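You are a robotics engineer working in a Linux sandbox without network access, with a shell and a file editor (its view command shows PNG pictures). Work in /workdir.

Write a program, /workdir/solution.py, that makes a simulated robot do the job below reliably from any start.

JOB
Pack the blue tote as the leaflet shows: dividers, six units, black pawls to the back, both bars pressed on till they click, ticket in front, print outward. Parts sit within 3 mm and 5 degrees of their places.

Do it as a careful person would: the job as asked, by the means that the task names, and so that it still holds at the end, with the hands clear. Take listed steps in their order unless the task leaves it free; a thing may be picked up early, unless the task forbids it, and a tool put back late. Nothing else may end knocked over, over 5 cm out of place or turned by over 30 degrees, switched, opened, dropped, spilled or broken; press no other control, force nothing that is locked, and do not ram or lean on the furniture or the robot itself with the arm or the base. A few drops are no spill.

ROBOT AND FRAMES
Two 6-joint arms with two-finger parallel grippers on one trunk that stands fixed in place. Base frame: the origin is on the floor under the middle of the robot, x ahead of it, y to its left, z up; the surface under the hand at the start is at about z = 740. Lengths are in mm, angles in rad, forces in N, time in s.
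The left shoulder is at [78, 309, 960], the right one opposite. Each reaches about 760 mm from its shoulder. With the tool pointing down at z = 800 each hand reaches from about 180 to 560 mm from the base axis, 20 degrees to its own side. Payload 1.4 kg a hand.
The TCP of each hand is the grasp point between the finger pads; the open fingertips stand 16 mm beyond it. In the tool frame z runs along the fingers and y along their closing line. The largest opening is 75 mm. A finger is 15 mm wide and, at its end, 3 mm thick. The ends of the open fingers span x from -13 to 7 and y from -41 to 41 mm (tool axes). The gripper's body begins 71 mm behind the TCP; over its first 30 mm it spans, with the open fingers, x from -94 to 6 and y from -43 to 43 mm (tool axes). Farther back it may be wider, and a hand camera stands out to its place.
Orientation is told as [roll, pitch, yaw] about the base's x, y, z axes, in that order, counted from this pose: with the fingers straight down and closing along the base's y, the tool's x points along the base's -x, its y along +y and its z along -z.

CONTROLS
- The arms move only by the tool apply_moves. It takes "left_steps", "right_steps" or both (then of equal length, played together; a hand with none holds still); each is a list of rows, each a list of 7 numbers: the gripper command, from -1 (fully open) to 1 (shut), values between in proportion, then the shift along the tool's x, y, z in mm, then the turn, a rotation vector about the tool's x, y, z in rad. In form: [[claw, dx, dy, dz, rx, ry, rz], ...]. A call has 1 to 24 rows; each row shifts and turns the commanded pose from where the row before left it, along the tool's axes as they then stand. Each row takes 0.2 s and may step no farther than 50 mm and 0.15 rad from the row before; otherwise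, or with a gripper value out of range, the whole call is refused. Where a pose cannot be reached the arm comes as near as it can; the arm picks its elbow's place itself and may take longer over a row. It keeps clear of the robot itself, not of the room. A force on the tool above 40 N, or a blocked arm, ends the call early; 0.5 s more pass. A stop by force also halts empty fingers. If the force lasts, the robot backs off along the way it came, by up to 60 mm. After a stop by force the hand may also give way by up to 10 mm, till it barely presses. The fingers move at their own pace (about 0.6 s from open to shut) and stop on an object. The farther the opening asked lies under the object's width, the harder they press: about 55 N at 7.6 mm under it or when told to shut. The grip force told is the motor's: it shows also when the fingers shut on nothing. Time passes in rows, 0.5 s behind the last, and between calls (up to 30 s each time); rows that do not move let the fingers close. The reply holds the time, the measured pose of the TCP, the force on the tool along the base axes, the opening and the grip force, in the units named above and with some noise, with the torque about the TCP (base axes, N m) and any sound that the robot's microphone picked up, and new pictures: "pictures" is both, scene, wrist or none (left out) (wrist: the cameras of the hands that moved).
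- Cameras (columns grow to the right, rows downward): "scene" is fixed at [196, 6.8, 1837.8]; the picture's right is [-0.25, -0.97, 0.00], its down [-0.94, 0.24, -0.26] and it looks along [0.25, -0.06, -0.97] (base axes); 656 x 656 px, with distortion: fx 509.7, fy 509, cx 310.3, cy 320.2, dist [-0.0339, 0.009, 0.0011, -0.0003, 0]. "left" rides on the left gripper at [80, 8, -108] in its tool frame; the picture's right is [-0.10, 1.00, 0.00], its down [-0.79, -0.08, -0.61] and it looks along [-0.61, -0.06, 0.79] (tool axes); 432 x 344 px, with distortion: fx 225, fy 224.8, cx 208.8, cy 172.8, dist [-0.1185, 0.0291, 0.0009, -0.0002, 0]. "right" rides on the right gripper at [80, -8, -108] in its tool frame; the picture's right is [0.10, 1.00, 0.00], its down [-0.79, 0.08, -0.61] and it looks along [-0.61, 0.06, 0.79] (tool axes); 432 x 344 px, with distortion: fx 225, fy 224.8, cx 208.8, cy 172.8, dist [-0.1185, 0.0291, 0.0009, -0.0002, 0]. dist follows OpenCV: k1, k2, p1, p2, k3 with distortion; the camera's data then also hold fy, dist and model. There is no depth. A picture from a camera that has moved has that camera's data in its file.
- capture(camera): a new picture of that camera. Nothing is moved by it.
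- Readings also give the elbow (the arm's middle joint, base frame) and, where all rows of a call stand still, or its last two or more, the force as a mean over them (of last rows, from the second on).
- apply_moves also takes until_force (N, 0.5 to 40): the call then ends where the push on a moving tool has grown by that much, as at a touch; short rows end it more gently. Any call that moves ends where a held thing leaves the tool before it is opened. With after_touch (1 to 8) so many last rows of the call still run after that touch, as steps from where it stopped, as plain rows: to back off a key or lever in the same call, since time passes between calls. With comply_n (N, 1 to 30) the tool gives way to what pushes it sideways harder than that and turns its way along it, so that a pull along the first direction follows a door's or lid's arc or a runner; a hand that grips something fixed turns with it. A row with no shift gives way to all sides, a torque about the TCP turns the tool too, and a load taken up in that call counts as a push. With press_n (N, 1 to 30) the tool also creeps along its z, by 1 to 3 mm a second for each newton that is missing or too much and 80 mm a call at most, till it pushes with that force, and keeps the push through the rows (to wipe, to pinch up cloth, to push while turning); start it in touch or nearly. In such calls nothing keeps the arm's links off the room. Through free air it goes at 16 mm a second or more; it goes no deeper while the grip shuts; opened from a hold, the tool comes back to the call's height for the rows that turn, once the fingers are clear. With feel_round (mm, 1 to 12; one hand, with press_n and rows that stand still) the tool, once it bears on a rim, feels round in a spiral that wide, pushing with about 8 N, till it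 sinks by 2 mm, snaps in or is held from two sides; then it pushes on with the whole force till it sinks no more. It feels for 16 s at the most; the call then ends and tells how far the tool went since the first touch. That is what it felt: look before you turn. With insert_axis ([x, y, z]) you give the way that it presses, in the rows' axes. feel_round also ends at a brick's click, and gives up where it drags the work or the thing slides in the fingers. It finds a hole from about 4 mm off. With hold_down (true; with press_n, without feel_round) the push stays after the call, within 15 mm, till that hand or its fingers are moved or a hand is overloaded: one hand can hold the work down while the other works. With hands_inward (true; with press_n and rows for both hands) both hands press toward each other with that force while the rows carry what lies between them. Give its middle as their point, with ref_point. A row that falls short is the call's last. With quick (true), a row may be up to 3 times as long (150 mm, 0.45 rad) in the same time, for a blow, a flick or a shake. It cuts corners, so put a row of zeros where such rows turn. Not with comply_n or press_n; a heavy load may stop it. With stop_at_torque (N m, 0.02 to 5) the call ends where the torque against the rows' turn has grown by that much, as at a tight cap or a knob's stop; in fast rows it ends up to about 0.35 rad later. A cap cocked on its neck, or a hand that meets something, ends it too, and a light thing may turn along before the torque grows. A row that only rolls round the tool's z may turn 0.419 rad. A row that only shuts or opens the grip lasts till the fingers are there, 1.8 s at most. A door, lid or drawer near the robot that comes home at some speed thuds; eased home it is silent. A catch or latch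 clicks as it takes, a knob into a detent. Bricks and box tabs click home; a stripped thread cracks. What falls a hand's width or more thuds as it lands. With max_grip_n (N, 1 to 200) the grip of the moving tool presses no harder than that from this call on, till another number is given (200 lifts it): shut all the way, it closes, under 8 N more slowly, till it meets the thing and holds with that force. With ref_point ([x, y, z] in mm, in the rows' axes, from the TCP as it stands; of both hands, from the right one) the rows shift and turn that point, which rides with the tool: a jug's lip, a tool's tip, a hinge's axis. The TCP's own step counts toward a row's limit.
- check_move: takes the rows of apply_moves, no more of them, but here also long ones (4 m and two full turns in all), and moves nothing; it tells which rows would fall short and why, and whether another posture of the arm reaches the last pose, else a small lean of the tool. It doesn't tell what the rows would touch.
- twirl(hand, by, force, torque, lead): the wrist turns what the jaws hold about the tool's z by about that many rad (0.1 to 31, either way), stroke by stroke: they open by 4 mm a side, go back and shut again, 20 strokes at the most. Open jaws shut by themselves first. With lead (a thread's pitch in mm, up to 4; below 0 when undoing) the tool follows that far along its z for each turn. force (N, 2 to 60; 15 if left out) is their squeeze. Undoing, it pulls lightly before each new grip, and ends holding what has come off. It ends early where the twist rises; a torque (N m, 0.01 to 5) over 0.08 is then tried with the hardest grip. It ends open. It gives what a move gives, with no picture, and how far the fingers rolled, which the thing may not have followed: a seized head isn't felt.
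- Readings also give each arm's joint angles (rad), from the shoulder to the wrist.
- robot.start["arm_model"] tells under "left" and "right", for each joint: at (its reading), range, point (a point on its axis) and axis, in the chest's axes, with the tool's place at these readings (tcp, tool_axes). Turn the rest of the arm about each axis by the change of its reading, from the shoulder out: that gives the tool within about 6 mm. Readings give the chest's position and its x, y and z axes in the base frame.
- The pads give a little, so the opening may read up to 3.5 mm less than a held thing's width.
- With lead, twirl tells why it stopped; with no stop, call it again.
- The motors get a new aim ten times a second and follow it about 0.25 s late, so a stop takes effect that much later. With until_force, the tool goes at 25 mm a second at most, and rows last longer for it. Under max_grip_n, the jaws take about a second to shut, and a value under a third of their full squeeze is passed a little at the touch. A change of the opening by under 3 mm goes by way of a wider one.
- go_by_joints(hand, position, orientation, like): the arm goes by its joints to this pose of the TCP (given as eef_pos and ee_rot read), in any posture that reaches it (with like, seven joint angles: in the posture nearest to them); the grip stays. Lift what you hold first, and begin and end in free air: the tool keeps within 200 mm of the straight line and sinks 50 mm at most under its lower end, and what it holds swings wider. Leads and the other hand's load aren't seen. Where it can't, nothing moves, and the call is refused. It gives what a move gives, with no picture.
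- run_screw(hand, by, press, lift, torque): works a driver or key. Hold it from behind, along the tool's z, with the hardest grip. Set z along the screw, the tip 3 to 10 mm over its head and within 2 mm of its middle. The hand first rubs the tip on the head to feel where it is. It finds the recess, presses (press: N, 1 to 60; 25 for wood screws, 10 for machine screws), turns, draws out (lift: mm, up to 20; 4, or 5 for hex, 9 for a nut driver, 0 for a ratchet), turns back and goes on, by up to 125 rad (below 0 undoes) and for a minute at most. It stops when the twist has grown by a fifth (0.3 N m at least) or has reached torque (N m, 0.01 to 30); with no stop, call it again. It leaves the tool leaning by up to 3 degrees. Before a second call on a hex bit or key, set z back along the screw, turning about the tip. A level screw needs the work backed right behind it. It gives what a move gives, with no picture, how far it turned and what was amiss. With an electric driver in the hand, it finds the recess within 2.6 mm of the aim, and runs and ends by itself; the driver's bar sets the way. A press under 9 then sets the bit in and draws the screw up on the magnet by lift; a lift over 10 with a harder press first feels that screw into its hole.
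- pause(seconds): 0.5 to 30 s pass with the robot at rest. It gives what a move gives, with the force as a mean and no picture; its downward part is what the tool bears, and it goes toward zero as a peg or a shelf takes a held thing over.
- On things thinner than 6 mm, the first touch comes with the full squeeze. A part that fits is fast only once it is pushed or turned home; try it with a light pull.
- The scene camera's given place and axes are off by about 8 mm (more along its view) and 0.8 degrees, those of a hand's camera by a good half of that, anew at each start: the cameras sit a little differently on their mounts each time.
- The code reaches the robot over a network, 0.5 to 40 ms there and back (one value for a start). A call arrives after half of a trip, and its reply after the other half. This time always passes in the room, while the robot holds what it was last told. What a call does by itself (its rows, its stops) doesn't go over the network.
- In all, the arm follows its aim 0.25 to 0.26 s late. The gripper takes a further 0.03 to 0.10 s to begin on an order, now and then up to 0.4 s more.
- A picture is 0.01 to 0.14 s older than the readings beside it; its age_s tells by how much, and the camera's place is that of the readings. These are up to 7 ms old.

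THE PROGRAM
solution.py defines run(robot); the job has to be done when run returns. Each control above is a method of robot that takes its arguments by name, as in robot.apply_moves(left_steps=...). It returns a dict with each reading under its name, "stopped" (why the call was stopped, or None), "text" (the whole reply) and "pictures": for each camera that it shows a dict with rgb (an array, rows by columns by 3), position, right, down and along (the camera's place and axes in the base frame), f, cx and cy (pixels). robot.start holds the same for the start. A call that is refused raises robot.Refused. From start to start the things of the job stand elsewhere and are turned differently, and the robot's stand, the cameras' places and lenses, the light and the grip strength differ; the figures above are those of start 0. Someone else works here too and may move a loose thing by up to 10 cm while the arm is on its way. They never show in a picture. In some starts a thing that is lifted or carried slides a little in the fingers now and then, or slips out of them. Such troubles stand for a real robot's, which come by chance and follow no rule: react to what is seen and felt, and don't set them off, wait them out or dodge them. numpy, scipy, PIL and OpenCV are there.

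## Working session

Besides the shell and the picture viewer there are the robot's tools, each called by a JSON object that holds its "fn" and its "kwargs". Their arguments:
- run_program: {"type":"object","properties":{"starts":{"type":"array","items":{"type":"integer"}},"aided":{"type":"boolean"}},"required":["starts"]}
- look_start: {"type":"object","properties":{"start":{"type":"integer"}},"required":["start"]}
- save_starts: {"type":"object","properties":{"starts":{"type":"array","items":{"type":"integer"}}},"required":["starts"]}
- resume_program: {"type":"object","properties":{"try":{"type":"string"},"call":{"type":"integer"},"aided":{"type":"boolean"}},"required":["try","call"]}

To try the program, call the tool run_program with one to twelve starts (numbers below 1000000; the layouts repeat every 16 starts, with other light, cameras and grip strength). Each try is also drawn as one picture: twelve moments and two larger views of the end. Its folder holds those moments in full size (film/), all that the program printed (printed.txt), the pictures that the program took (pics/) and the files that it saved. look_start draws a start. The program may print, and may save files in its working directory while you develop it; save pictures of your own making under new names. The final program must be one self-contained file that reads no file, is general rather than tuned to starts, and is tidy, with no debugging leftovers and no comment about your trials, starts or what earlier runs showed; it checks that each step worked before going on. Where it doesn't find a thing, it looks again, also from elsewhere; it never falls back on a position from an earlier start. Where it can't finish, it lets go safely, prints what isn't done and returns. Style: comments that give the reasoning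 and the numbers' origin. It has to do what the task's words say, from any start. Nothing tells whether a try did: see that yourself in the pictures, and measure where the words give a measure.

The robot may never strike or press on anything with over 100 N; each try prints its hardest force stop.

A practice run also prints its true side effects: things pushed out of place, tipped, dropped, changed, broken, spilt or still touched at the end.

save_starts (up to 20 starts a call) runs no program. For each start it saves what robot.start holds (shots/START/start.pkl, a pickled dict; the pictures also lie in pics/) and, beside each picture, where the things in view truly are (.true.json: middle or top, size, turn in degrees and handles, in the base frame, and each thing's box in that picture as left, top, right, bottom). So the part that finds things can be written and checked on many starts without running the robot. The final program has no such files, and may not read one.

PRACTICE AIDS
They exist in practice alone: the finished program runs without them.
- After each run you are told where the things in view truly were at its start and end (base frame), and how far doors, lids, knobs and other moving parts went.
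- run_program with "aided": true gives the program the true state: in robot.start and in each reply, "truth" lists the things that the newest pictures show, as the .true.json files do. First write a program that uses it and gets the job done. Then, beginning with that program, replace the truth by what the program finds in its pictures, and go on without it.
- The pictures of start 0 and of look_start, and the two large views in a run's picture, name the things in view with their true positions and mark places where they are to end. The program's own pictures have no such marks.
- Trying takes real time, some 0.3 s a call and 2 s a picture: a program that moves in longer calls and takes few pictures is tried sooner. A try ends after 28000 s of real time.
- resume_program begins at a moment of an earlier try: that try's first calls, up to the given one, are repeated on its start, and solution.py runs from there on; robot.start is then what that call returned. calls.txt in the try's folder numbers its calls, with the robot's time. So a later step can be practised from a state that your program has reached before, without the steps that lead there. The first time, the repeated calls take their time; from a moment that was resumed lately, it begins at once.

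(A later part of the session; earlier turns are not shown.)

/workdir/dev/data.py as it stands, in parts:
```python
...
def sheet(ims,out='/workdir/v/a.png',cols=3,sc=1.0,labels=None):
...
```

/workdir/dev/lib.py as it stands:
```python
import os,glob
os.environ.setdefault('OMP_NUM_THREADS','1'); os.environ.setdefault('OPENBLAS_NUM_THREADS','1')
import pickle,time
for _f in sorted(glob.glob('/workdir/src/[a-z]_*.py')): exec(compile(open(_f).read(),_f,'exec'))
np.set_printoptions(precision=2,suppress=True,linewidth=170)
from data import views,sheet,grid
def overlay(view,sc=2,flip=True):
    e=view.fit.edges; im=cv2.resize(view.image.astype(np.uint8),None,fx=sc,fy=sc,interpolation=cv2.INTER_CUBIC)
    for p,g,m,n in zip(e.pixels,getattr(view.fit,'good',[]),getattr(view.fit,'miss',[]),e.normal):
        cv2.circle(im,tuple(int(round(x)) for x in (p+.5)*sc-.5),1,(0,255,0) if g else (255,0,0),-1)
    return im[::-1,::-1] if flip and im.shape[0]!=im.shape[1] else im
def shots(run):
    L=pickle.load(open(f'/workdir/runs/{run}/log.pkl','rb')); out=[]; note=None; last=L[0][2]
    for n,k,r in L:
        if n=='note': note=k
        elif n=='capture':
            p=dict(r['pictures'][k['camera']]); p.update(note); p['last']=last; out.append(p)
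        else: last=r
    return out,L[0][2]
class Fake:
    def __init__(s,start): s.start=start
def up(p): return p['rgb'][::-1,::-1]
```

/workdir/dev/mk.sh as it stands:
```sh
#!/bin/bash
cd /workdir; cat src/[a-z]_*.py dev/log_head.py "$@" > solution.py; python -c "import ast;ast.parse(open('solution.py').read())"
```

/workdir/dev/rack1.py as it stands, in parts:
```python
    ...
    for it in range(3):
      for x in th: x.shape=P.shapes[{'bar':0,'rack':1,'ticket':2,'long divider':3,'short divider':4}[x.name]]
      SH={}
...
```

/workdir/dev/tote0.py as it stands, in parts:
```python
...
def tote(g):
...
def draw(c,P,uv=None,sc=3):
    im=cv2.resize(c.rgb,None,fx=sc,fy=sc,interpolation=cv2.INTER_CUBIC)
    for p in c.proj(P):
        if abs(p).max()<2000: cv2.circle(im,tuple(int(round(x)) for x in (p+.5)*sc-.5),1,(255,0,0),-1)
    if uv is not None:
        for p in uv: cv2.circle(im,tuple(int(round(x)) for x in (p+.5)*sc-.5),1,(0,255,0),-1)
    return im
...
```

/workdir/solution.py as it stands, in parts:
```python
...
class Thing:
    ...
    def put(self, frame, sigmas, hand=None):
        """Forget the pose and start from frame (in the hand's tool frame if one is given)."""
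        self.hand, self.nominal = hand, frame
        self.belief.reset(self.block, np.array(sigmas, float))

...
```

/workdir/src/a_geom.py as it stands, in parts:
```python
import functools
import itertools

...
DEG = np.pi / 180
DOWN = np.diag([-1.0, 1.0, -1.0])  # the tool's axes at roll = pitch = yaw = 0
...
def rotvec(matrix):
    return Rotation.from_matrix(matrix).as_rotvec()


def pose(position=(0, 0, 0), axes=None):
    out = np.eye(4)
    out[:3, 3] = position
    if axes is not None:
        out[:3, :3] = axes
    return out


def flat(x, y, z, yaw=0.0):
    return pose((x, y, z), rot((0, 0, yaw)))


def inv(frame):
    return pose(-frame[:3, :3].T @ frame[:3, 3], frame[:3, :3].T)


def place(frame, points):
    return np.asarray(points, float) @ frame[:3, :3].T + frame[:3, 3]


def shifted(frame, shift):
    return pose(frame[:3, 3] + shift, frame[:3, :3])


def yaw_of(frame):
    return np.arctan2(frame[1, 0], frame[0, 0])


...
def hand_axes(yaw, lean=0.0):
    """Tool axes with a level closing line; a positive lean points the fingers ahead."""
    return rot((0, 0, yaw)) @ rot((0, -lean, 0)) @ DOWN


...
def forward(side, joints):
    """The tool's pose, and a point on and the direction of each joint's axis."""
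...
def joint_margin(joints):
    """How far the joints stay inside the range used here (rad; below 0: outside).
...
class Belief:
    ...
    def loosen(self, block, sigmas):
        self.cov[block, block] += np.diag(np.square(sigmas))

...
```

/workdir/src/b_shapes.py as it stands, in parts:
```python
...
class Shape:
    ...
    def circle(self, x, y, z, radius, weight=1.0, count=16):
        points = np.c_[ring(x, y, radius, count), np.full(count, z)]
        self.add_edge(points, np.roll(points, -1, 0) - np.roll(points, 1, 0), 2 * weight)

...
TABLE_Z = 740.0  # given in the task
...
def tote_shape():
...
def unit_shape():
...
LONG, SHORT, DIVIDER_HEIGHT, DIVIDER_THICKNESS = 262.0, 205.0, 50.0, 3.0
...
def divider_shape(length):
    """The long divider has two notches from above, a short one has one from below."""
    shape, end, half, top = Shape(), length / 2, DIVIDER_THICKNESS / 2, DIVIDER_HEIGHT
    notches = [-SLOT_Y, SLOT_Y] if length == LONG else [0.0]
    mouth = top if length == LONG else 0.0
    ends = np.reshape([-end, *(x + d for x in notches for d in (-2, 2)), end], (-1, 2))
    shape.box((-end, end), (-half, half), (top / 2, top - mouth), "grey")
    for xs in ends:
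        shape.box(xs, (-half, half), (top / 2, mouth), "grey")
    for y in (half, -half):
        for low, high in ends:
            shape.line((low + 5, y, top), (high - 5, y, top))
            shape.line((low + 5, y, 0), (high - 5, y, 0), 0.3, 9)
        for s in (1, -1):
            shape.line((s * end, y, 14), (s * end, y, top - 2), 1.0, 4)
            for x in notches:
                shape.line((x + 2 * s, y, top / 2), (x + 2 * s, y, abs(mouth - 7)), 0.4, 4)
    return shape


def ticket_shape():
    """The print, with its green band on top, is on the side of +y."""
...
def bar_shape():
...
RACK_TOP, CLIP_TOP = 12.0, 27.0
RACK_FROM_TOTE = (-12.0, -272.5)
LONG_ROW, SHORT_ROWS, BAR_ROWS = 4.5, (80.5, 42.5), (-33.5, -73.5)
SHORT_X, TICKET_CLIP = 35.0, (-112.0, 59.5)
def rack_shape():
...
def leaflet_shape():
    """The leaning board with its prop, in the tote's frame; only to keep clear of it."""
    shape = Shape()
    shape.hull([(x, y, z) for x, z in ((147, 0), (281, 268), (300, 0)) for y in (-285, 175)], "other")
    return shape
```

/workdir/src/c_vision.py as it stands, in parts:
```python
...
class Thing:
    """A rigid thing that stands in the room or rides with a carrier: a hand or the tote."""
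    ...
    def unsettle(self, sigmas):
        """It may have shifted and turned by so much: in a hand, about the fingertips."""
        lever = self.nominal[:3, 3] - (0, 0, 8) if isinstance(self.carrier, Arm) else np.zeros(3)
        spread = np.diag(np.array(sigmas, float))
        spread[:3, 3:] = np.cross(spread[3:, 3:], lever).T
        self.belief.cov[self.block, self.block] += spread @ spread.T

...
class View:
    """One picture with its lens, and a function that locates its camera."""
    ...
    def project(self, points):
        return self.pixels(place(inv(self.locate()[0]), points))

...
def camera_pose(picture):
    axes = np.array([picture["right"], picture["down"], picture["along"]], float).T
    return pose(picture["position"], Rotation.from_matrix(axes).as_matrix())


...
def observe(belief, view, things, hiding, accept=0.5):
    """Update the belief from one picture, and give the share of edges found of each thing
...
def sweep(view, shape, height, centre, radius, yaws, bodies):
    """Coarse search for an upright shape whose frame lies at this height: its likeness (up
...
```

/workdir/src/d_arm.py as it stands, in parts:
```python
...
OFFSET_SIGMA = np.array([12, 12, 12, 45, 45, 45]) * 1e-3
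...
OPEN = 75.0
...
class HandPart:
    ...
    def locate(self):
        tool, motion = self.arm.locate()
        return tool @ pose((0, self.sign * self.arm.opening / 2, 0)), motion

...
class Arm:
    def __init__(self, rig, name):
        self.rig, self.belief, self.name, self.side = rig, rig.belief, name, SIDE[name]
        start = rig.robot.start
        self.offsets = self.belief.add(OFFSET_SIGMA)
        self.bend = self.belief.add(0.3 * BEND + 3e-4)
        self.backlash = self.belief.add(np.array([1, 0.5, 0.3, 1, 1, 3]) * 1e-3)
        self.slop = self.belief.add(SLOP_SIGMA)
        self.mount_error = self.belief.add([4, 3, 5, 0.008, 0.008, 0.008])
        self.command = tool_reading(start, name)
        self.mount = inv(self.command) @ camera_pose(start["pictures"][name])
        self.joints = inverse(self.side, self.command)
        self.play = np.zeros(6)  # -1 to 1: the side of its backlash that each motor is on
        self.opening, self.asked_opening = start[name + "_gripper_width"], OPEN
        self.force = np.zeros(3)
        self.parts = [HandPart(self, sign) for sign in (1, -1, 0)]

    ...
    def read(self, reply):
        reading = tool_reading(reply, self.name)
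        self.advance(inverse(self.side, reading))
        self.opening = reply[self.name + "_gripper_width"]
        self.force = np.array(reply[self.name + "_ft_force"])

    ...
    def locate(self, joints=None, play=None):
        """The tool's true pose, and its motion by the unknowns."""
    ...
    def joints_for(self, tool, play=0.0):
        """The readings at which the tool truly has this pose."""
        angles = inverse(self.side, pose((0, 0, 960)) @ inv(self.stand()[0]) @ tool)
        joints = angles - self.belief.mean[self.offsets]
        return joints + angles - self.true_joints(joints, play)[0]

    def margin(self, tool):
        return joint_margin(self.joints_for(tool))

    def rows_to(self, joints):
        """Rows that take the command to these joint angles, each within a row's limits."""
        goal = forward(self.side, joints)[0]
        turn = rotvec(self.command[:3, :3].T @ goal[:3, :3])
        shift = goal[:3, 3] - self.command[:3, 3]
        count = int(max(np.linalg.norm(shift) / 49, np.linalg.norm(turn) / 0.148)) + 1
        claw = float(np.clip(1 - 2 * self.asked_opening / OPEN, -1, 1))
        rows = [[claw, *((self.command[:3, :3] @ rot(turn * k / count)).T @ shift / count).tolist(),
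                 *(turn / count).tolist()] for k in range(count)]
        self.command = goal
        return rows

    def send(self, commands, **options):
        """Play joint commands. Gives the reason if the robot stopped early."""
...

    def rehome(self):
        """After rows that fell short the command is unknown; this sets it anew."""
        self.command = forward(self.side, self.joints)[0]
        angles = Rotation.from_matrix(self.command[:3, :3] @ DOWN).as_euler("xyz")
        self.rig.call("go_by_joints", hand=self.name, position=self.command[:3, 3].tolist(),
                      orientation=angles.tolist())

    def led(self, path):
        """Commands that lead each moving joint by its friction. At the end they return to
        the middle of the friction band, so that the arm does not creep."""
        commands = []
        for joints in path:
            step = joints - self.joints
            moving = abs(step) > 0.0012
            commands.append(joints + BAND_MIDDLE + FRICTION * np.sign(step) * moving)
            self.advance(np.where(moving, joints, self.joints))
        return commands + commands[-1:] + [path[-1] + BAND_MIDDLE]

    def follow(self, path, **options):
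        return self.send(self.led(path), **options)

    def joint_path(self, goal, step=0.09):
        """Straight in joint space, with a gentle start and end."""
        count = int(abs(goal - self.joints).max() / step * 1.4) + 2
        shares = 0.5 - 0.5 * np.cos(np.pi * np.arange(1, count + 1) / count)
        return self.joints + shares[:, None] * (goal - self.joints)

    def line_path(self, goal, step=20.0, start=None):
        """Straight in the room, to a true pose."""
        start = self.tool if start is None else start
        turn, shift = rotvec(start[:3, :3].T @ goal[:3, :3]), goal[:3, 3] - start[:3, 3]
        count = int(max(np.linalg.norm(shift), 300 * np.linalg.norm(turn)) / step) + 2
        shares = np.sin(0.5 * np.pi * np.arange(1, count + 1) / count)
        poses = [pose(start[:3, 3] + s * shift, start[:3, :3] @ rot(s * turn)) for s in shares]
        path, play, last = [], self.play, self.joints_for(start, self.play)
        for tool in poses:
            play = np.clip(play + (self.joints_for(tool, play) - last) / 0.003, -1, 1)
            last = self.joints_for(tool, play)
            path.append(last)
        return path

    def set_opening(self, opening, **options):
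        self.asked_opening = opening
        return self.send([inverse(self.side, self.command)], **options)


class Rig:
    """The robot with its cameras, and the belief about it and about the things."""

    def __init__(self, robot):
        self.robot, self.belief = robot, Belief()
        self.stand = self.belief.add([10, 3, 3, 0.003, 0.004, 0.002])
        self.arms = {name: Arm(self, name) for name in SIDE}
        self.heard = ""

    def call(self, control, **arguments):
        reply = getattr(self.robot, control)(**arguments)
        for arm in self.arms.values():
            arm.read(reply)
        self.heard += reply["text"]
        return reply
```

```bash
cd /workdir; python - <<'E'
s=open('src/d_arm.py').read()
old=s[s.index('    def margin(self, tool):'):s.index('    def rows_to(')]
new='''    def margin(self, tool):
        return joint_margin(self.joints_for(tool))

    def outline(self, opening):
        """Points on the hand, in the tool's frame."""
        return np.concatenate([part.shape.outline + (0, part.sign * opening / 2, 0) for part in self.parts])

    def balls(self, joints):
        """Centres and radii of balls that cover the arm: its links first, then the hand."""
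        tool, points, _ = forward(self.side, joints + self.belief.mean[self.offsets])
        links = [np.linspace(points[k], points[k + 1], n) for k, n in ((1, 6), (2, 6), (3, 2))]
        hand = place(tool, [(-44, 0, -125), (-65, 0, -80), (-10, 0, -85), (-20, 0, -35), (0, 0, 0),
                            (45, 0, -122), (86, 0, -118)])
        return np.concatenate(links + [hand]), np.r_[[45] * 6, [42] * 6, 40, 40, 45, 65, 65, 60, 42, 25, 30]

'''
s=s.replace(old,new)
old=s[s.index('    def rehome(self):'):s.index('    def led(')]
new='''    def rehome(self):
        """After rows that fell short the command is unknown; this sets it anew."""
        self.command = forward(self.side, self.joints)[0]
        angles = Rotation.from_matrix(self.command[:3, :3] @ DOWN).as_euler("xyz")
        with contextlib.suppress(self.rig.robot.Refused):
            self.rig.call("go_by_joints", hand=self.name, position=self.command[:3, 3].tolist(),
                          orientation=angles.tolist())

'''
s=s.replace(old,new)
old=s[s.index('    def joint_path('):s.index('    def line_path(')]
s=s.replace(old,'')
old=s[s.index('    def set_opening('):s.index('class Rig:')]
new='''    def move(self, goal, step=20.0):
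        return self.follow(self.line_path(goal, step))

    def set_opening(self, opening):
        self.asked_opening = opening
        self.rig.call("apply_moves", **{self.name + "_steps": [[self.claw, 0, 0, 0, 0, 0, 0]]})

    @property
    def claw(self):
        return float(np.clip(1 - 2 * self.asked_opening / OPEN, -1, 1))


def joint_path(corners, step):
    """Straight legs in joint space, each with a gentle start and end."""
    legs = []
    for start, goal in zip(corners, corners[1:]):
        count = int(abs(goal - start).max() / step * 1.4) + 2
        shares = 0.5 - 0.5 * np.cos(np.pi * np.arange(1, count + 1) / count)
        legs.append(start + shares[:, None] * (goal - start))
    return np.concatenate(legs)


'''
s=s.replace(old,new)
s=s.replace('''        claw = float(np.clip(1 - 2 * self.asked_opening / OPEN, -1, 1))
        rows = [[claw, *(''','''        rows = [[self.claw, *(''')
s=s.replace('''        self.force = np.zeros(3)
''','''        self.force, self.held = np.zeros(3), None
''')
open('src/d_arm.py','w').write(s)
s=open('src/a_geom.py').read()
s=s.replace("import functools\n","import contextlib\nimport functools\n")
open('src/a_geom.py','w').write(s)
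E
cat > src/e_bench.py <<'E'


# ----------------------------------------------------------------------------
# The bench: what stands where, looking at it, and moving clear of it
# ----------------------------------------------------------------------------

TUCKED = np.array([0.0, 0.0, 1.75, 1.25, np.pi / 2, 0.0])  # hand high, near the shoulder
PARK_SWING = -0.9  # rad outward: the arm then hides nothing from the scene camera


class Trouble(Exception):
    """A step did not work."""


class Bench(Rig):
    def __init__(self, robot):
        super().__init__(robot)
        self.left, self.right = self.arms["left"], self.arms["right"]
        self.scene_error = self.belief.add([5, 5, 10, 0.011, 0.011, 0.011])
        self.things = []

    def add(self, name, shape):
        self.things.append(Thing(self.belief, name, shape))
        return self.things[-1]

    def located(self, but=()):
        return [thing for thing in self.things if thing.nominal is not None and thing not in but]

    def other(self, arm):
        return self.right if arm is self.left else self.left

    def picture(self, arm=None):
        """A new view from this arm's camera, or from the scene camera."""
        name = arm.name if arm else "scene"
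        picture = self.robot.capture(camera=name)["pictures"][name]
        if arm:
            return arm.view(picture)
        return View(picture, lambda: self.belief.frame(np.eye(4), None, camera_pose(picture), self.scene_error))

    def bodies(self, but=()):
        parts = [part for arm in self.arms.values() for part in arm.parts if part not in but]
        return [(thing.shape, thing.frame) for thing in self.located(but) + parts]

    def see(self, view, needed, helpers=(), accept=0.55):
        """Fit things to a view; true if all that are needed were found. The helpers pin
        the camera down, and are left out where they do not fit."""
        things = [*needed, *helpers]
        while things:
            shares = observe(self.belief, view, things, lambda: self.bodies(things), accept)
            poor = [thing for thing, share in shares.items() if share < accept]
            if not poor:
                return bool(shares) and all(thing in shares for thing in needed)
            if all(thing in needed for thing in poor):
                break
            things = [thing for thing in things if thing in needed or thing not in poor]
        return False

    def gap(self, points, but=(), far=40.0):
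        """The least distance of these points from the table and the things, up to far."""
        least = min(far, points[:, 2].min() - TABLE_Z)
        for thing in self.located(but):
            if not isinstance(thing.carrier, Arm):
                local = place(inv(thing.frame), points)
                local = local[((local > thing.shape.low - least) & (local < thing.shape.high + least)).all(1)]
                if len(local):
                    least = min(least, thing.shape.distance(local).min())
        return least

    def arm_gap(self, arm, joints, other_joints=None):
        """The distance between the two arms."""
        other = self.other(arm)
        mine, radii = arm.balls(joints)
        theirs, other_radii = other.balls(other.joints if other_joints is None else other_joints)
        return (np.linalg.norm(mine[:, None] - theirs, axis=-1) - radii[:, None] - other_radii).min()

    def clearance(self, arm, joints):
        """The least distance of the arm, and of what it holds, from everything else."""
        tool = arm.locate(joints)[0]
        points = place(tool, arm.outline(max(arm.opening, arm.asked_opening)))
        if arm.held:
            load = place(tool @ inv(arm.tool) @ arm.held.frame, arm.held.shape.outline)
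            centres, radii = self.other(arm).balls(self.other(arm).joints)
            if (np.linalg.norm(load[::10, None] - centres, axis=-1) < radii + 10).any():
                return 0.0
            points = np.r_[points, load]
        links = arm.balls(joints)[0][6:14]
        return min(self.gap(points), self.gap(links, far=80.0) - 40, self.arm_gap(arm, joints))

    def route(self, arm, goal):
        """Corners in joint space of a clear way to goal: straight, or with the ends drawn in."""
        start = arm.joints
        needed = min(18.0, self.clearance(arm, start) - 2, self.clearance(arm, goal) - 2)
        draws = sorted(itertools.product((0, 0.15, 0.35, 0.65, 1), repeat=2), key=sum)
        for shares in draws:
            tucked = [np.r_[end[0], end[1:4] + share * (TUCKED - end)[1:4], end[4:]]
                      for end, share in zip((start, goal), shares) if share]
            corners = [start, *tucked, goal]
            if all(self.clearance(arm, joints) >= needed for joints in joint_path(corners, 0.07)):
                return corners
        return None

    def go(self, arm, goal):
        """Travel to these joint angles; the other arm makes room if it must."""
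        corners = self.route(arm, goal) if self.arm_gap(arm, goal) > 15 else None
        if not corners and self.park(self.other(arm)):
            corners = self.route(arm, goal)
        if not corners:
            raise Trouble(f"the {arm.name} arm has no clear way")
        stop = arm.follow(joint_path(corners, 0.1))
        if stop:
            raise Trouble(f"the {arm.name} arm was stopped on its way: {stop}")

    def travel(self, arm, tool):
        self.go(arm, arm.joints_for(tool))

    def park(self, arm):
        """True if the arm had to move."""
        goal = np.r_[PARK_SWING, TUCKED[1:]]
        corners = abs(arm.joints - goal).max() > 0.1 and self.route(arm, goal)
        if corners:
            arm.follow(joint_path(corners, 0.1))
        return bool(corners)

    def vantage(self, arm, target, yaw, distance, lean=0.0):
        """A clear tool pose, near this yaw and lean, that shows target just short of the
        fingertips (24 degrees off the tool's z; the tips are at 31)."""
        aim = arm.mount[:3, 3] + distance * np.array([-np.sin(24 * DEG), 0, np.cos(24 * DEG)])
        changes = itertools.product(np.arange(-90, 91, 15) * DEG, np.arange(-20, 61, 10) * DEG)
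        for turn, more in sorted(changes, key=lambda change: np.hypot(change[0], 1.5 * change[1])):
            axes = hand_axes(yaw + turn, lean + more)
            tool = pose(target - axes @ aim, axes)
            if arm.margin(tool) > 0.02 and self.gap(place(tool, arm.outline(OPEN))) > 22:
                return tool
        return None

    def view_from(self, arm, target, yaw, distance, lean=0.0):
        tool = self.vantage(arm, target, yaw, distance, lean)
        if tool is None:
            return None
        self.travel(arm, tool)
        return self.picture(arm)
E
cat > src/f_find.py <<'E'


# ----------------------------------------------------------------------------
# Finding the things
# ----------------------------------------------------------------------------

BENCH_MIDDLE = np.array([500.0, 0.0])  # of what both arms reach


def standing(shift, turn):
    """Sigmas of a thing that stands on something level."""
    return np.array([shift, shift, 0.3, 0.002, 0.002, turn])


class Survey(Bench):
    def __init__(self, robot):
        super().__init__(robot)
        self.tote, self.rack = self.add("tote", tote_shape()), self.add("rack", rack_shape())
        self.leaflet = self.add("leaflet", leaflet_shape())
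        self.long = self.add("long divider", divider_shape(LONG))
        self.shorts = [self.add("short divider", divider_shape(SHORT)) for _ in range(2)]
        self.units = [self.add("unit", unit_shape()) for _ in range(6)]
        self.bars = [self.add("bar", bar_shape()) for _ in range(2)]
        self.ticket = self.add("ticket", ticket_shape())

    def survey(self):
        for name, arm in self.arms.items():
            self.see(arm.view(self.robot.start["pictures"][name]), arm.parts[:2], arm.parts[2:])
        for arm in sorted(self.arms.values(), key=lambda arm: -arm.side * arm.tool[1, 3]):
            self.park(arm)
        scene = self.picture()
        self.find_tote(scene)
        self.expect_rack()
        self.calibrate(self.left)
        self.park(self.left)
        self.calibrate(self.right)
        self.find_rack_parts()
        self.see(scene, [self.tote], [self.rack, *self.bars])
        self.find_units(scene)

    def find_tote(self, scene):
        for likeness, frame in sweep(scene, self.tote.shape, TABLE_Z, BENCH_MIDDLE, 280,
                                     np.arange(-24, 25, 6) * DEG, [])[:2]:
            self.tote.put(frame, standing(25, 0.05))
            if likeness > 0.25 and self.see(scene, [self.tote]):
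                return
        raise Trouble("the tote was not found")

    def expect_rack(self):
        """Rack and leaflet belong to the packing station, as the tote's place does."""
        station = flat(*self.tote.frame[:2, 3], TABLE_Z)
        self.leaflet.put(station, np.zeros(6))
        self.rack.put(shifted(station, (*RACK_FROM_TOTE, 0)), standing(15, 0.02))
        on_rack = [(self.long, 0, LONG_ROW, RACK_TOP, 0), (self.ticket, *TICKET_CLIP, RACK_TOP, np.pi / 2)]
        on_rack += [(bar, 0, row, RACK_TOP + 2, 0) for bar, row in zip(self.bars, BAR_ROWS)]
        for thing, *at in on_rack:
            thing.put(self.rack.frame @ flat(*at), standing(3, 0.015), self.rack)

    def calibrate(self, arm):
        """Views of the tote in unlike postures tell how the arm departs from its readings."""
        good = 0
        for yaw, lean, distance in ((0, 10, 290), (-55, 15, 260), (45, 15, 260), (0, 35, 260),
                                    (-30, 0, 300), (20, 25, 300), (-80, 20, 260)):
            target = place(self.tote.frame, (-20, 30 * arm.side, 40))
            view = self.view_from(arm, target, yaw * arm.side * DEG, distance, lean * DEG)
            if view and self.see(view, [self.tote], arm.parts, accept=0.65):
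                good += 1
            if good == 4:
                return
        if good < 2:
            raise Trouble(f"the {arm.name} hand's camera does not find the tote")

    def find_rack_parts(self):
        arm, known = self.right, [self.long, self.ticket, *self.bars]
        for x, y, yaw, lean, distance in ((-30, 40, 0, 0, 250), (10, 40, 80, 10, 250), (20, 50, 0, 0, 200)):
            view = self.view_from(arm, place(self.rack.frame, (x, y, 50)), yaw * DEG, distance, lean * DEG)
            if view and self.see(view, [self.rack], [self.tote, *known]):
                if yaw == 0 and self.shorts[1].nominal is None:
                    self.find_shorts(view)
                self.see(view, [], [short for short in self.shorts if short.nominal is not None])

    def find_shorts(self, view):
        """They stand somewhere between the long divider and the tote, not always in their clips."""
        for short in self.shorts:
            if short.nominal is None:
                places = [self.rack.frame @ flat(SHORT_X - 10, y, RACK_TOP) for y in np.arange(16, 100, 7)]
                self.choose(view, short, places, [10, 4, 0.3, 0.004, 0.002, 0.035], self.rack)

    def choose(self, view, thing, frames, sigmas, carrier=None):
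        """Of several guesses, keep the one that ends best on the picture's edges."""
        ratings = []
        for frame in frames:
            thing.put(frame, sigmas, carrier)
            if self.gap(place(frame, [(0, 0, 45)]), [thing]) > 6:
                observe(self.belief, view, [thing], lambda: self.bodies([thing]), accept=2)
                ratings.append((view.fit.rating, frame))
        for _, frame in sorted(ratings, key=lambda rated: -rated[0])[:1]:
            thing.put(frame, sigmas, carrier)
            if self.see(view, [thing]):
                return True
        thing.nominal = None
        return False

    def find_units(self, scene):
        """Give each unit that is not located one of the likely places in this view."""
        lost = [unit for unit in self.units if unit.nominal is None]
        shape, centre = self.units[0].shape, place(self.tote.frame, (50, 290, 0))
        for likeness, frame in sweep(scene, shape, TABLE_Z, centre, 280, np.arange(8) * 45 * DEG, []):
            if lost and likeness > 0.5 and self.gap(place(frame, [(0, 0, 45)])) > 30:
                for likeness, frame in sweep(scene, shape, TABLE_Z, frame[:3, 3], 14, np.arange(24) * 15 * DEG, [])[:1]:
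                    lost[0].put(frame, standing(4, 0.12))
                    if likeness > 0.62:
                        self.see(scene, lost[:1])
                        lost.pop(0).unsettle(standing(2, 0.03))
                    else:
                        lost[0].nominal = None
E
cat > dev/log_head.py <<'E'


import pickle as _pickle, time as _time, traceback as _tb, os as _os
np.set_printoptions(precision=1,suppress=True,linewidth=170)
LOG=open('log.txt','w',buffering=1); STATE={'calls':0,'pics':0,'clock':0,'truth':{}}
def P(*a): print(f"[{STATE['calls']} {STATE['clock']:.0f}s]",*a,file=LOG)
def extra(r): return [x for x in r['text'].split('\n') if x and not x.startswith(('left_','right_','chest','clock','truth')) and 'joints allow' not in x]
class Logged:
    def __init__(s,robot):
        s._r=robot; s.start=robot.start; s.Refused=robot.Refused; s.log=[('start',{},robot.start)]
    def __getattr__(s,n):
        def f(**k):
            r=getattr(s._r,n)(**k); s.log.append((n,k,r)); STATE['calls']+=1; STATE['clock']=r.get('clock',STATE['clock'])
            if r.get('truth'): STATE['truth']=r['truth']
            if n!='capture' and extra(r): P('  robot:',' | '.join(extra(r))[:300])
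            return r
        return f
    def note(s,tag,**k): s.log.append(('note',dict(k,tag=tag),None))
    def save(s): _pickle.dump(s.log,open('log.pkl','wb'))
def _overlay(view,sc=2):
    e=view.fit.edges; im=cv2.resize(view.image.astype(np.uint8),None,fx=sc,fy=sc,interpolation=cv2.INTER_CUBIC)
    for p,g in zip(e.pixels,getattr(view.fit,'good',[])):
        cv2.circle(im,tuple(int(round(x)) for x in (p+.5)*sc-.5),1,(0,255,0) if g else (255,0,0),-1)
    return im[::-1,::-1] if im.shape[0]!=im.shape[1] else im
_os.makedirs('ov',exist_ok=True)
def fmt(F): return f"{F[:3,3]} r{rotvec(F[:3,:3])/DEG}"
def diff(A,B): return f"{A[:3,3]-B[:3,3]} r{rotvec(A[:3,:3]@B[:3,:3].T)/DEG}"
_see=Bench.see
def see(self,view,needed,helpers=(),accept=.55):
    rel=lambda t:inv(view.locate()[0])@t.frame
    before=[rel(t) for t in needed]; ok=_see(self,view,needed,helpers,accept); STATE['pics']+=1; n=STATE['pics']
    if hasattr(view,'fit'):
        cv2.imwrite(f'ov/{n:03d}.jpg',_overlay(view)[...,::-1]); C=view.locate()[0]
        P(f'see#{n}',ok,' '.join(f'{t.name.replace("divider","").replace("hand ","").strip()}:{s:.2f}' for t,s in view.fit.shares.items() if not isinstance(t,HandPart) or s<.6),f'doubt {getattr(view.fit,"doubt",0):.1f}',*[diff(t.frame,C@b) for t,b in zip(needed[:1],before)])
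    return ok
Bench.see=see
_move=Arm.move
def move(self,goal,*a,**k):
    t=self.tool; s=_move(self,goal,*a,**k); P(f'  move {self.name} by {goal[:3,3]-t[:3,3]} err',diff(self.tool,goal),'F',self.force,s or ''); return s
Arm.move=move
def logged(go):
    def run(robot):
        robot=Logged(robot); t0=_time.time()
        try: go(robot)
        except Exception: P(_tb.format_exc()); print(_tb.format_exc()[-600:])
        finally: robot.save(); P('real',_time.time()-t0,'cpu',_time.process_time())
    return run
E
cat > dev/e6.py <<'E'
def go(robot):
    j=Survey(robot); j.survey()
    T=j.tote.frame; P('tote',fmt(T))
    tr=robot.start['truth']; tt=np.array([t for t in tr if t['name']=='long divider'][0]['centre'])+[12,268,-37]
    for t in j.things:
        if t.nominal is None: P(t.name,'not found'); continue
        F=inv(T)@t.frame; c=[x for x in tr if t.name in x['name']]
        if c:
            p=place(F,(-3.4 if t.name=='unit' else 0,0,0))[:2]; c=min(c,key=lambda x:np.linalg.norm((x['centre']-tt)[:2]-p))
            P(t.name,p-(c['centre']-tt)[:2],round(yaw_of(F)/DEG,1),c['yaw'])
run=logged(go)
E
dev/mk.sh dev/e6.py
```

```text
(no output)
```

{"fn": "run_program", "kwargs": {"starts": [2,10], "aided": true}}

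```text
start 2: the program ran to its end; ended at 112 s after 39 calls; force stops 0; side effects: none; picture: runs/008_start2/film.png
truly, at the start (base frame, mm): long divider middle [440.0, -303.0, 777.0], turned 0.0 degrees; short divider middle [475.0, -227.0, 777.0], turned 0.0 degrees; short divider middle [475.0, -250.0, 777.0], turned -1.0 degrees; finished ratchet unit middle [341.0, 177.0, 767.0], turned -12.0 degrees; finished ratchet unit middle [354.0, 287.0, 767.0], turned -1.0 degrees; finished ratchet unit middle [470.0, 197.0, 767.0], turned -179.0 degrees; finished ratchet unit middle [472.0, 302.0, 767.0], turned -4.0 degrees; finished ratchet unit middle [604.0, 193.0, 767.0], turned -3.0 degrees; finished ratchet unit middle [605.0, 304.0, 767.0], turned 168.0 degrees; lot ticket middle [328.0, -248.0, 789.0], turned -90.0 degrees; yellow stacking bar middle [440.0, -341.0, 753.0], turned -90.0 degrees; yellow stacking bar middle [440.0, -381.0, 753.0], turned -90.0 degrees; blue tote middle [452.0, -35.0, 772.0], turned -90.0 degrees; leaflet middle [697.0, -107.0, 873.0], turned -89.0 degrees; folded blue t-shirt middle [319.0, 553.0, 769.0], turned -89.0 degrees
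truly, at the end (base frame, mm): long divider middle [440.0, -303.0, 777.0], turned 0.0 degrees; short divider middle [475.0, -227.0, 777.0], turned 0.0 degrees; short divider middle [475.0, -250.0, 777.0], turned -1.0 degrees; finished ratchet unit middle [341.0, 177.0, 767.0], turned -12.0 degrees; finished ratchet unit middle [354.0, 287.0, 767.0], turned -1.0 degrees; finished ratchet unit middle [470.0, 197.0, 767.0], turned -179.0 degrees; finished ratchet unit middle [472.0, 302.0, 767.0], turned -4.0 degrees; finished ratchet unit middle [604.0, 193.0, 767.0], turned -3.0 degrees; finished ratchet unit middle [605.0, 304.0, 767.0], turned 168.0 degrees; lot ticket middle [328.0, -248.0, 789.0], turned -90.0 degrees; yellow stacking bar middle [440.0, -341.0, 753.0], turned -90.0 degrees; yellow stacking bar middle [440.0, -381.0, 753.0], turned -90.0 degrees; blue tote middle [452.0, -35.0, 772.0], turned -90.0 degrees; folded blue t-shirt middle [319.0, 553.0, 769.0], turned -89.0 degrees; folded blue t-shirt middle [326.0, 556.0, 749.0], turned -91.0 degrees; leaflet middle [697.0, -107.0, 873.0], turned -89.0 degrees
Traceback (most recent call last):
  File "solution.py", line 1323, in run
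    try: go(robot)
         ~~^^^^^^^
  File "solution.py", line 1328, in go
    j=Survey(robot); j.survey()
                     ~~~~~~~~^^
  File "solution.py", line 1199, in survey
    self.calibrate(self.right)
    ~~~~~~~~~~~~~~^^^^^^^^^^^^
  File "solution.py", line 1234, in calibrate
    raise Trouble(f"the {arm.name} hand's camera does not find the tote")
<run_path>.Trouble: the right hand's camera does not find the tote

start 10: the program ran to its end; ended at 84 s after 29 calls; force stops 0; side effects: none; picture: runs/008_start10/film.png
truly, at the start (base frame, mm): long divider middle [540.0, -203.0, 777.0], turned 0.0 degrees; short divider middle [575.0, -127.0, 777.0], turned 0.0 degrees; short divider middle [566.0, -181.0, 777.0], turned -1.0 degrees; finished ratchet unit middle [444.0, 271.0, 767.0], turned 3.0 degrees; finished ratchet unit middle [434.0, 374.0, 767.0], turned -7.0 degrees; finished ratchet unit middle [570.0, 276.0, 767.0], turned -177.0 degrees; finished ratchet unit middle [545.0, 407.0, 767.0], turned -1.0 degrees; finished ratchet unit middle [687.0, 287.0, 767.0], turned 0.0 degrees; finished ratchet unit middle [715.0, 391.0, 767.0], turned 171.0 degrees; lot ticket middle [428.0, -148.0, 789.0], turned -90.0 degrees; yellow stacking bar middle [540.0, -241.0, 753.0], turned -90.0 degrees; yellow stacking bar middle [540.0, -281.0, 753.0], turned -90.0 degrees; blue tote middle [552.0, 65.0, 772.0], turned -90.0 degrees; jack board middle [404.0, -667.0, 755.0], turned -90.0 degrees; jack board middle [470.0, -667.0, 755.0], turned -90.0 degrees; jack board middle [404.0, -727.0, 755.0], turned -90.0 degrees
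truly, at the end (base frame, mm): long divider middle [540.0, -203.0, 777.0], turned 0.0 degrees; short divider middle [575.0, -127.0, 777.0], turned 0.0 degrees; short divider middle [566.0, -181.0, 777.0], turned -1.0 degrees; finished ratchet unit middle [444.0, 271.0, 767.0], turned 3.0 degrees; finished ratchet unit middle [434.0, 374.0, 767.0], turned -7.0 degrees; finished ratchet unit middle [570.0, 276.0, 767.0], turned -177.0 degrees; finished ratchet unit middle [545.0, 407.0, 767.0], turned -1.0 degrees; finished ratchet unit middle [687.0, 287.0, 767.0], turned 0.0 degrees; finished ratchet unit middle [715.0, 391.0, 767.0], turned 171.0 degrees; lot ticket middle [428.0, -148.0, 789.0], turned -90.0 degrees; yellow stacking bar middle [540.0, -241.0, 753.0], turned -90.0 degrees; yellow stacking bar middle [540.0, -281.0, 753.0], turned -90.0 degrees; blue tote middle [552.0, 65.0, 772.0], turned -90.0 degrees; leaflet middle [792.0, 25.0, 873.0], turned -90.0 degrees; folded blue t-shirt middle [419.0, 653.0, 769.0], turned -89.0 degrees; folded blue t-shirt middle [426.0, 656.0, 749.0], turned -91.0 degrees
```

```bash
cd /workdir; cut -c1-200 runs/008_start2/log.txt | head -40; cut -c1-200 runs/008_start10/log.txt | head -30; cat > dev/ov.py <<'E'
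import sys,cv2,numpy as np,glob
from data import sheet
run=sys.argv[1]; ns=[int(x) for x in sys.argv[2].split(',')]; sc=float(sys.argv[3]) if len(sys.argv)>3 else .6
d=glob.glob(f'/workdir/runs/{run}*')[0]
ims=[cv2.imread(f'{d}/ov/{n:03d}.jpg')[...,::-1] for n in ns]
ims=[cv2.resize(i,None,fx=sc*864/i.shape[1],fy=sc*864/i.shape[1],interpolation=cv2.INTER_AREA) for i in ims]
sheet(ims,cols=int(sys.argv[4]) if len(sys.argv)>4 else (3 if sc<.7 else 2),labels=ns)
E
```

```text
[0 0s] see#1 True  doubt 14.0 [-1.6 -2.9 -3.3] r[-0.3  0.4  0.2]
[0 0s] see#2 True  doubt 14.1 [-0.   4.7 -2.2] r[-0.1  0.2  0.2]
[3 11s] see#3 True tote:0.82 doubt 19.7 [ 1.2  0.6 -2.1] r[ 0.3  0.3 -0.7]
[6 22s] see#4 False tote:0.63 doubt 23.7 [ 0. -0.  0.] r[0. 0. 0.]
[8 27s] see#5 True tote:0.76 doubt 25.2 [ -1.9 -26.5  15.9] r[-4.6 -2.9  0.7]
[11 35s] see#6 False tote:0.61 doubt 1.8 [ 0.  0. -0.] r[0. 0. 0.]
[13 40s] see#7 False tote:0.56 doubt 2.1 [-0.  0.  0.] r[-0.  0. -0.]
[15 44s] see#8 False tote:0.63 doubt 1.3 [-0.  0.  0.] r[-0.  0.  0.]
[17 49s] see#9 False tote:0.60 doubt 1.9 [-0. -0.  0.] r[0. 0. 0.]
[20 57s] see#10 True tote:0.71 doubt 1.7 [-0.3 -0.5 -0.6] r[-0.  -0.1 -0.2]
[25 71s] see#11 False tote:0.39 doubt 18.7 [-0.  0.  0.] r[ 0. -0. -0.]
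[27 77s] see#12 False tote:0.48 doubt 20.5 [ 0. -0.  0.] r[-0.  0.  0.]
[30 86s] see#13 False tote:0.35 doubt 20.9 [0. 0. 0.] r[ 0.  0. -0.]
[32 91s] see#14 False tote:0.27 doubt 20.8 [0. 0. 0.] r[-0.  0.  0.]
[34 97s] see#15 False tote:0.42 doubt 18.0 [0. 0. 0.] r[ 0. -0. -0.]
[36 103s] see#16 False tote:0.21 doubt 20.0 [0. 0. 0.] r[-0. -0. -0.]
[39 112s] see#17 False tote:0.12 doubt 22.2 [ 0. -0.  0.] r[-0.  0.  0.]
[39 112s] Traceback (most recent call last):
  File "solution.py", line 1323, in run
    try: go(robot)
         ~~^^^^^^^
  File "solution.py", line 1328, in go
    j=Survey(robot); j.survey()
                     ~~~~~~~~^^
  File "solution.py", line 1199, in survey
    self.calibrate(self.right)
    ~~~~~~~~~~~~~~^^^^^^^^^^^^
  File "solution.py", line 1234, in calibrate
    raise Trouble(f"the {arm.name} hand's camera does not find the tote")
<run_path>.Trouble: the right hand's camera does not find the tote

[39 112s] real 115.7760500907898 cpu 21.536072188
[0 0s] see#1 True  doubt 14.1 [ 2.7 -0.7 -8.2] r[-0.   0.4  0.2]
[0 0s] see#2 True  doubt 14.0 [-1.3  3.   6.1] r[ 0.1 -0.  -0.3]
[3 8s] see#3 True tote:0.77 doubt 17.3 [-1.3 -2.5  1. ] r[ 0.  -0.   0.1]
[5 17s] see#4 True tote:0.77 doubt 22.7 [ 9.9 -0.2 -0.8] r[ 1.3 -0.8 -0.5]
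[7 22s] see#5 True tote:0.71 doubt 1.5 [1.3 3.6 0.1] r[ 0.1 -0.4  0.2]
[10 30s] see#6 True tote:0.84 doubt 1.7 [ 3.  -1.2  2.3] r[-0.1 -0.5 -0. ]
[12 35s] see#7 True tote:0.80 doubt 1.8 [ 0.4 -2.4  1.2] r[-0.2 -0.1 -0. ]
[17 48s] see#8 True tote:0.76 doubt 20.2 [ 3.3 -3.3 -4.4] r[-1.3  0.3 -0.2]
[19 53s] see#9 True tote:0.79 doubt 1.9 [ 1.4 -3.  -0.9] r[-0.3 -0.1 -0.3]
[21 59s] see#10 True tote:0.70 doubt 1.9 [-1.2  1.7 -0.4] r[-0.   0.1  0.2]
[23 62s] see#11 True tote:0.73 doubt 1.3 [ 2.  -1.8  1.5] r[-0.2 -0.3 -0.1]
[25 65s] see#12 True rack:0.85 tote:0.79 long:0.87 ticket:0.61 bar:0.79 bar:0.83 doubt 22.2 [ 3.5  2.2 -1.2] r[-0.1  0.2  0.3]
[25 65s] see#13 True short:0.81 doubt 5.7 [ 0.5 -5.  -0. ] r[-0.  0. -1.]
[25 65s] see#14 False  doubt 5.9 [ 0. -0. -0.] r[-0.  0. -0.]
[25 65s] see#15 True short:0.78 doubt 0.4
[27 78s] see#16 True rack:0.59 tote:0.67 long:0.85 ticket:0.82 bar:0.94 bar:1.00 doubt 1.5 [-0.   1.3  0.9] r[ 0.1 -0.  -0.1]
[27 78s] see#17 True short:0.81 doubt 3.8
[29 84s] see#18 True rack:0.74 tote:0.76 long:0.85 bar:0.90 bar:0.97 doubt 1.3 [0.1 2.5 0. ] r[0.2 0.1 0.2]
[29 84s] see#19 True short:0.99 doubt 9.1 [-1.1  9.7 -0. ] r[-0.1  0.  -0.6]
[29 84s] see#20 True short:0.94 short:0.99 doubt 0.5
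[29 84s] see#21 True tote:0.79 rack:0.63 bar:0.86 bar:0.82 doubt 0.6 [-0.6  0.1  1.2] r[-0.   0.2 -0.1]
[29 84s] see#22 True unit:0.57 doubt 3.9 [2.  0.3 0.1] r[ 0.  -0.  -0.2]
[29 84s] see#23 True unit:0.66 doubt 3.7 [-0.3 -0.3 -0.1] r[-0.   0.  -1.4]
[29 84s] see#24 True unit:0.72 doubt 3.5 [ 1.3 -0.6  0. ] r[-0.  -0.   4.6]
[29 84s] see#25 True unit:0.69 doubt 3.6 [0.5 0.2 0.1] r[0.  0.  2.2]
[29 84s] see#26 True unit:0.62 doubt 3.6 [-0.5 -0.2 -0.1] r[-0.   0.  -6.8]
[29 84s] see#27 True unit:0.66 doubt 3.2 [0.7 0.3 0. ] r[-0.  -0.   6.5]
[29 84s] tote [545.4  69.6 740. ] r[0.  0.  0.5]
[29 84s] tote [0. 0.] -0.0 -90.0
[29 84s] long divider [ 0.4 -0.5] -0.4 0.0
```

```bash
cd /workdir/dev; tail -14 ../runs/008_start10/log.txt; python ov.py 008_start2 4,5,7,11,12,15
```

```text
[29 84s] tote [0. 0.] -0.0 -90.0
[29 84s] long divider [ 0.4 -0.5] -0.4 0.0
[29 84s] short divider [ 0.7 -1. ] -1.1 -1.0
[29 84s] short divider [-2.2 -0.6] -0.9 -1.0
[29 84s] unit [1.8 1.5] 179.3 0.0
[29 84s] unit [1.9 2.2] 178.1 -1.0
[29 84s] unit [2.4 0.4] 4.1 -177.0
[29 84s] unit [0.7 1.7] -178.3 3.0
[29 84s] unit [0.7 1.9] 172.7 -7.0
[29 84s] unit [4.2 1.6] -9.1 171.0
[29 84s] bar [-0.1 -0.5] -0.3 -90.0
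[29 84s] bar [-0.4 -0.3] -0.4 -90.0
[29 84s] ticket [ 0.  -0.1] 89.7 -90.0
[29 84s] real 101.08164882659912 cpu 32.712639645
```

View /workdir/v/a.png

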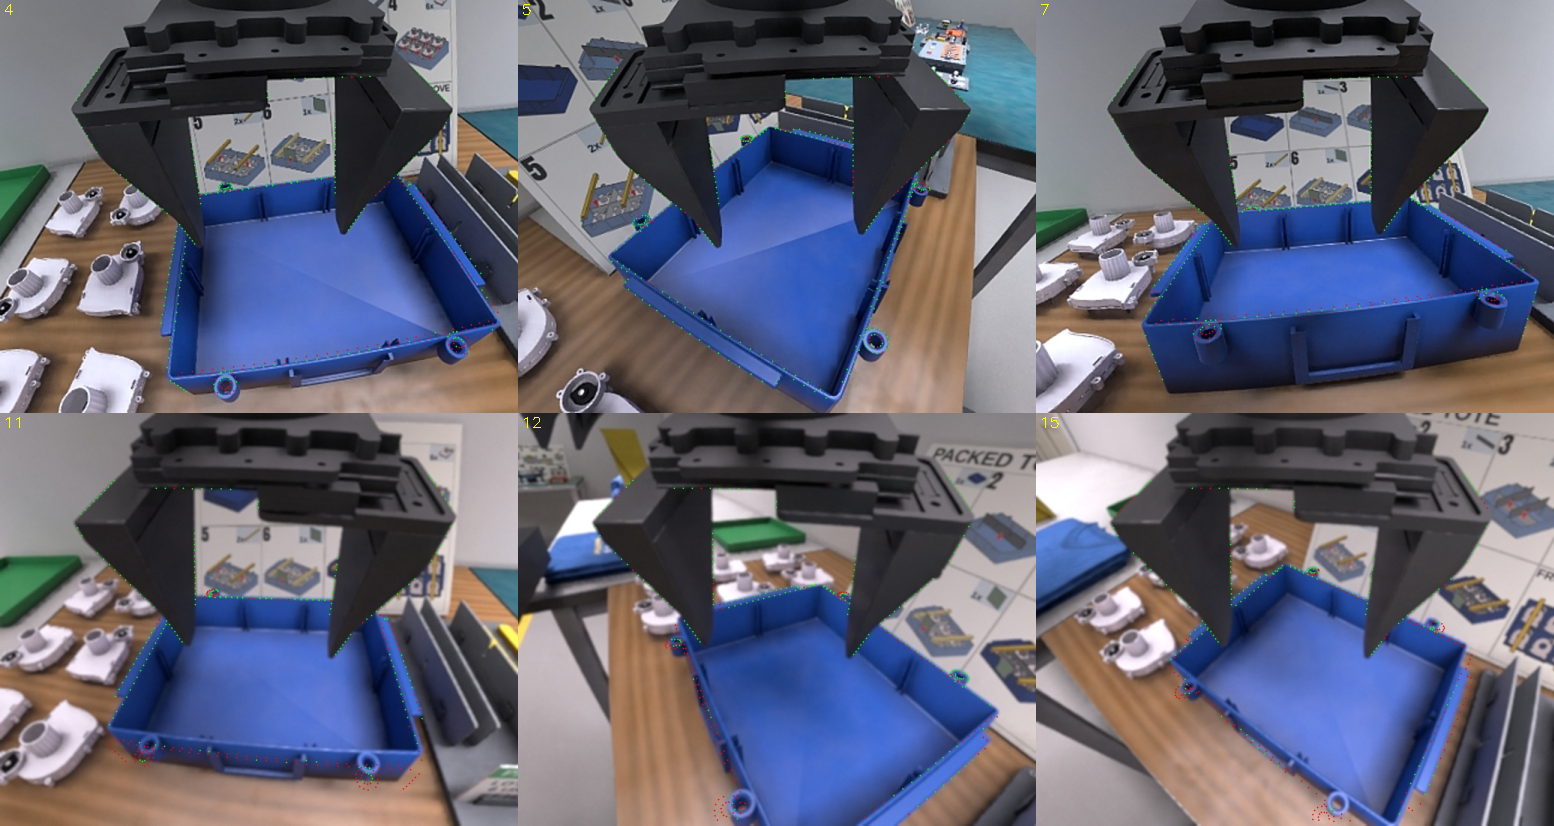

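```bash
cd /workdir/dev; cat >> lib.py <<'E'
def replay(run):
    """job with robot=None-like; yields (camera, view) while feeding the replies"""
    L=pickle.load(open(glob.glob(f'/workdir/runs/{run}*')[0]+'/log.pkl','rb'))
    return L
def feed(j,L):
    for n,k,r in L[1:]:
        if n=='note': continue
        if n=='capture':
            c=k['camera']; p=r['pictures'][c]
            yield c,(j.arms[c].view(p) if c!='scene' else View(p,lambda p=p:j.belief.frame(np.eye(4),None,camera_pose(p),j.scene_error)))
        else:
            for a in j.arms.values(): a.read(r)
E
cat > t.py <<'E'
from lib import *
L=replay('008_start2'); 
for helpers in (0,1):
  j=Survey(Fake(L[0][2])); B=j.belief
  for name, arm in j.arms.items(): j.see(arm.view(j.robot.start["pictures"][name]), arm.parts[:2], arm.parts[2:])
  ims=[]
  for c,v in feed(j,L):
    if c=='scene': j.find_tote(v); j.expect_rack(); print(j.tote.frame[:3,3]); continue
    ok=j.see(v,[j.tote],j.arms[c].parts if helpers else [],.65); print(c,ok,round(v.fit.shares[j.tote],2),round(v.fit.draw@v.fit.draw,1),end='; '); ims.append(overlay(v,1))
  print()
  for a in j.arms.values(): print(B.mean[a.offsets]*1e3,B.mean[a.mount_error]*[1,1,1,1e3,1e3,1e3])
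  print(B.mean[j.stand]*[1,1,1,1e3,1e3,1e3],j.tote.frame[:3,3])
E
python t.py
```

```text
[459.54 -33.22 740.  ]
left True 0.79 7.5; left True 0.74 3.7; left True 0.81 2.5; left True 0.77 4.1; left True 0.78 0.9; left True 0.84 0.5; left True 0.74 0.3; right False 0.4 4.1; right False 0.44 7.5; right False 0.41 3.1; right False 0.26 2.1; right False 0.43 4.1; right False 0.41 5.5; right False 0.43 3.3; 
[ -1.11   4.38  -6.54 104.57  24.56 -12.5 ] [-0.55  2.8  -2.4  -3.67 -9.14  4.21]
[-0.  0. -0.  0.  0.  0.] [ 0.6  -4.57 -1.87 -1.74 -3.35  4.17]
[15.12  0.26 -3.8  -1.1   2.77 -0.14] [446.61 -30.86 740.03]
[459.54 -33.22 740.  ]
left True 0.82 6.9; left True 0.79 6.8; left True 0.79 2.2; left True 0.8 3.8; left True 0.79 0.7; left True 0.83 1.0; left True 0.75 0.5; right False 0.25 0.5; right False 0.14 0.5; right False 0.37 2.1; right False 0.25 0.8; right False 0.42 3.0; right False 0.22 1.2; right False 0.42 2.9; 
[ -0.96   4.21  -6.97 105.69  23.03 -11.18] [-0.63  2.85 -2.51 -4.55 -7.82  5.24]
[0. 0. 0. 0. 0. 0.] [ 0.6  -4.57 -1.87 -1.74 -3.35  4.17]
[15.25  0.33 -4.04 -1.93  2.29 -0.15] [446.33 -31.07 740.04]
```

```bash
cd /workdir/dev; cat > t.py <<'E'
from lib import *
L=replay('008_start2'); 
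for k in (1,):
  j=Survey(Fake(L[0][2])); B=j.belief
  for name, arm in j.arms.items(): j.see(arm.view(j.robot.start["pictures"][name]), arm.parts[:2], arm.parts[2:])
  B.loosen(j.right.offsets,OFFSET_SIGMA*1.5)
  ims=[]
  for c,v in feed(j,L):
    if c=='scene': j.find_tote(v); j.expect_rack(); print(j.tote.frame[:3,3]); continue
    if c=='right':
        a=j.right; im=v.image.astype(np.uint8).copy()
        for p in v.project(place(j.tote.frame,j.tote.shape.points)): cv2.circle(im,tuple(int(x) for x in p),0,(255,255,0),-1)
        ims.append(im[::-1,::-1])
    ok=j.see(v,[j.tote],[],.65); print(c,ok,round(v.fit.shares[j.tote],2),round(v.fit.draw@v.fit.draw,1),end='; ')
  print()
  for a in j.arms.values(): print(B.mean[a.offsets]*1e3,B.mean[a.mount_error]*[1,1,1,1e3,1e3,1e3])
  print(B.mean[j.stand]*[1,1,1,1e3,1e3,1e3],j.tote.frame[:3,3]); sheet(ims[:6])
E
python t.py
```

```text
[459.55 -33.27 740.  ]
left True 0.8 7.3; left True 0.74 4.7; left True 0.8 2.0; left True 0.79 3.9; left True 0.79 0.8; left True 0.84 0.6; left True 0.74 0.2; right False 0.4 1.7; right False 0.56 6.6; right False 0.49 5.2; right False 0.38 7.1; right False 0.58 7.1; right False 0.49 3.5; right False 0.48 2.9; 
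[ -1.35   4.38  -6.94 105.5   23.71 -12.77] [-0.55  2.82 -2.41 -3.44 -9.11  4.25]
[ 0.  0. -0. -0. -0. -0.] [ 0.6  -4.57 -1.87 -1.74 -3.35  4.17]
[15.22  0.27 -3.88 -1.31  2.77 -0.14] [446.53 -30.93 740.03]
```

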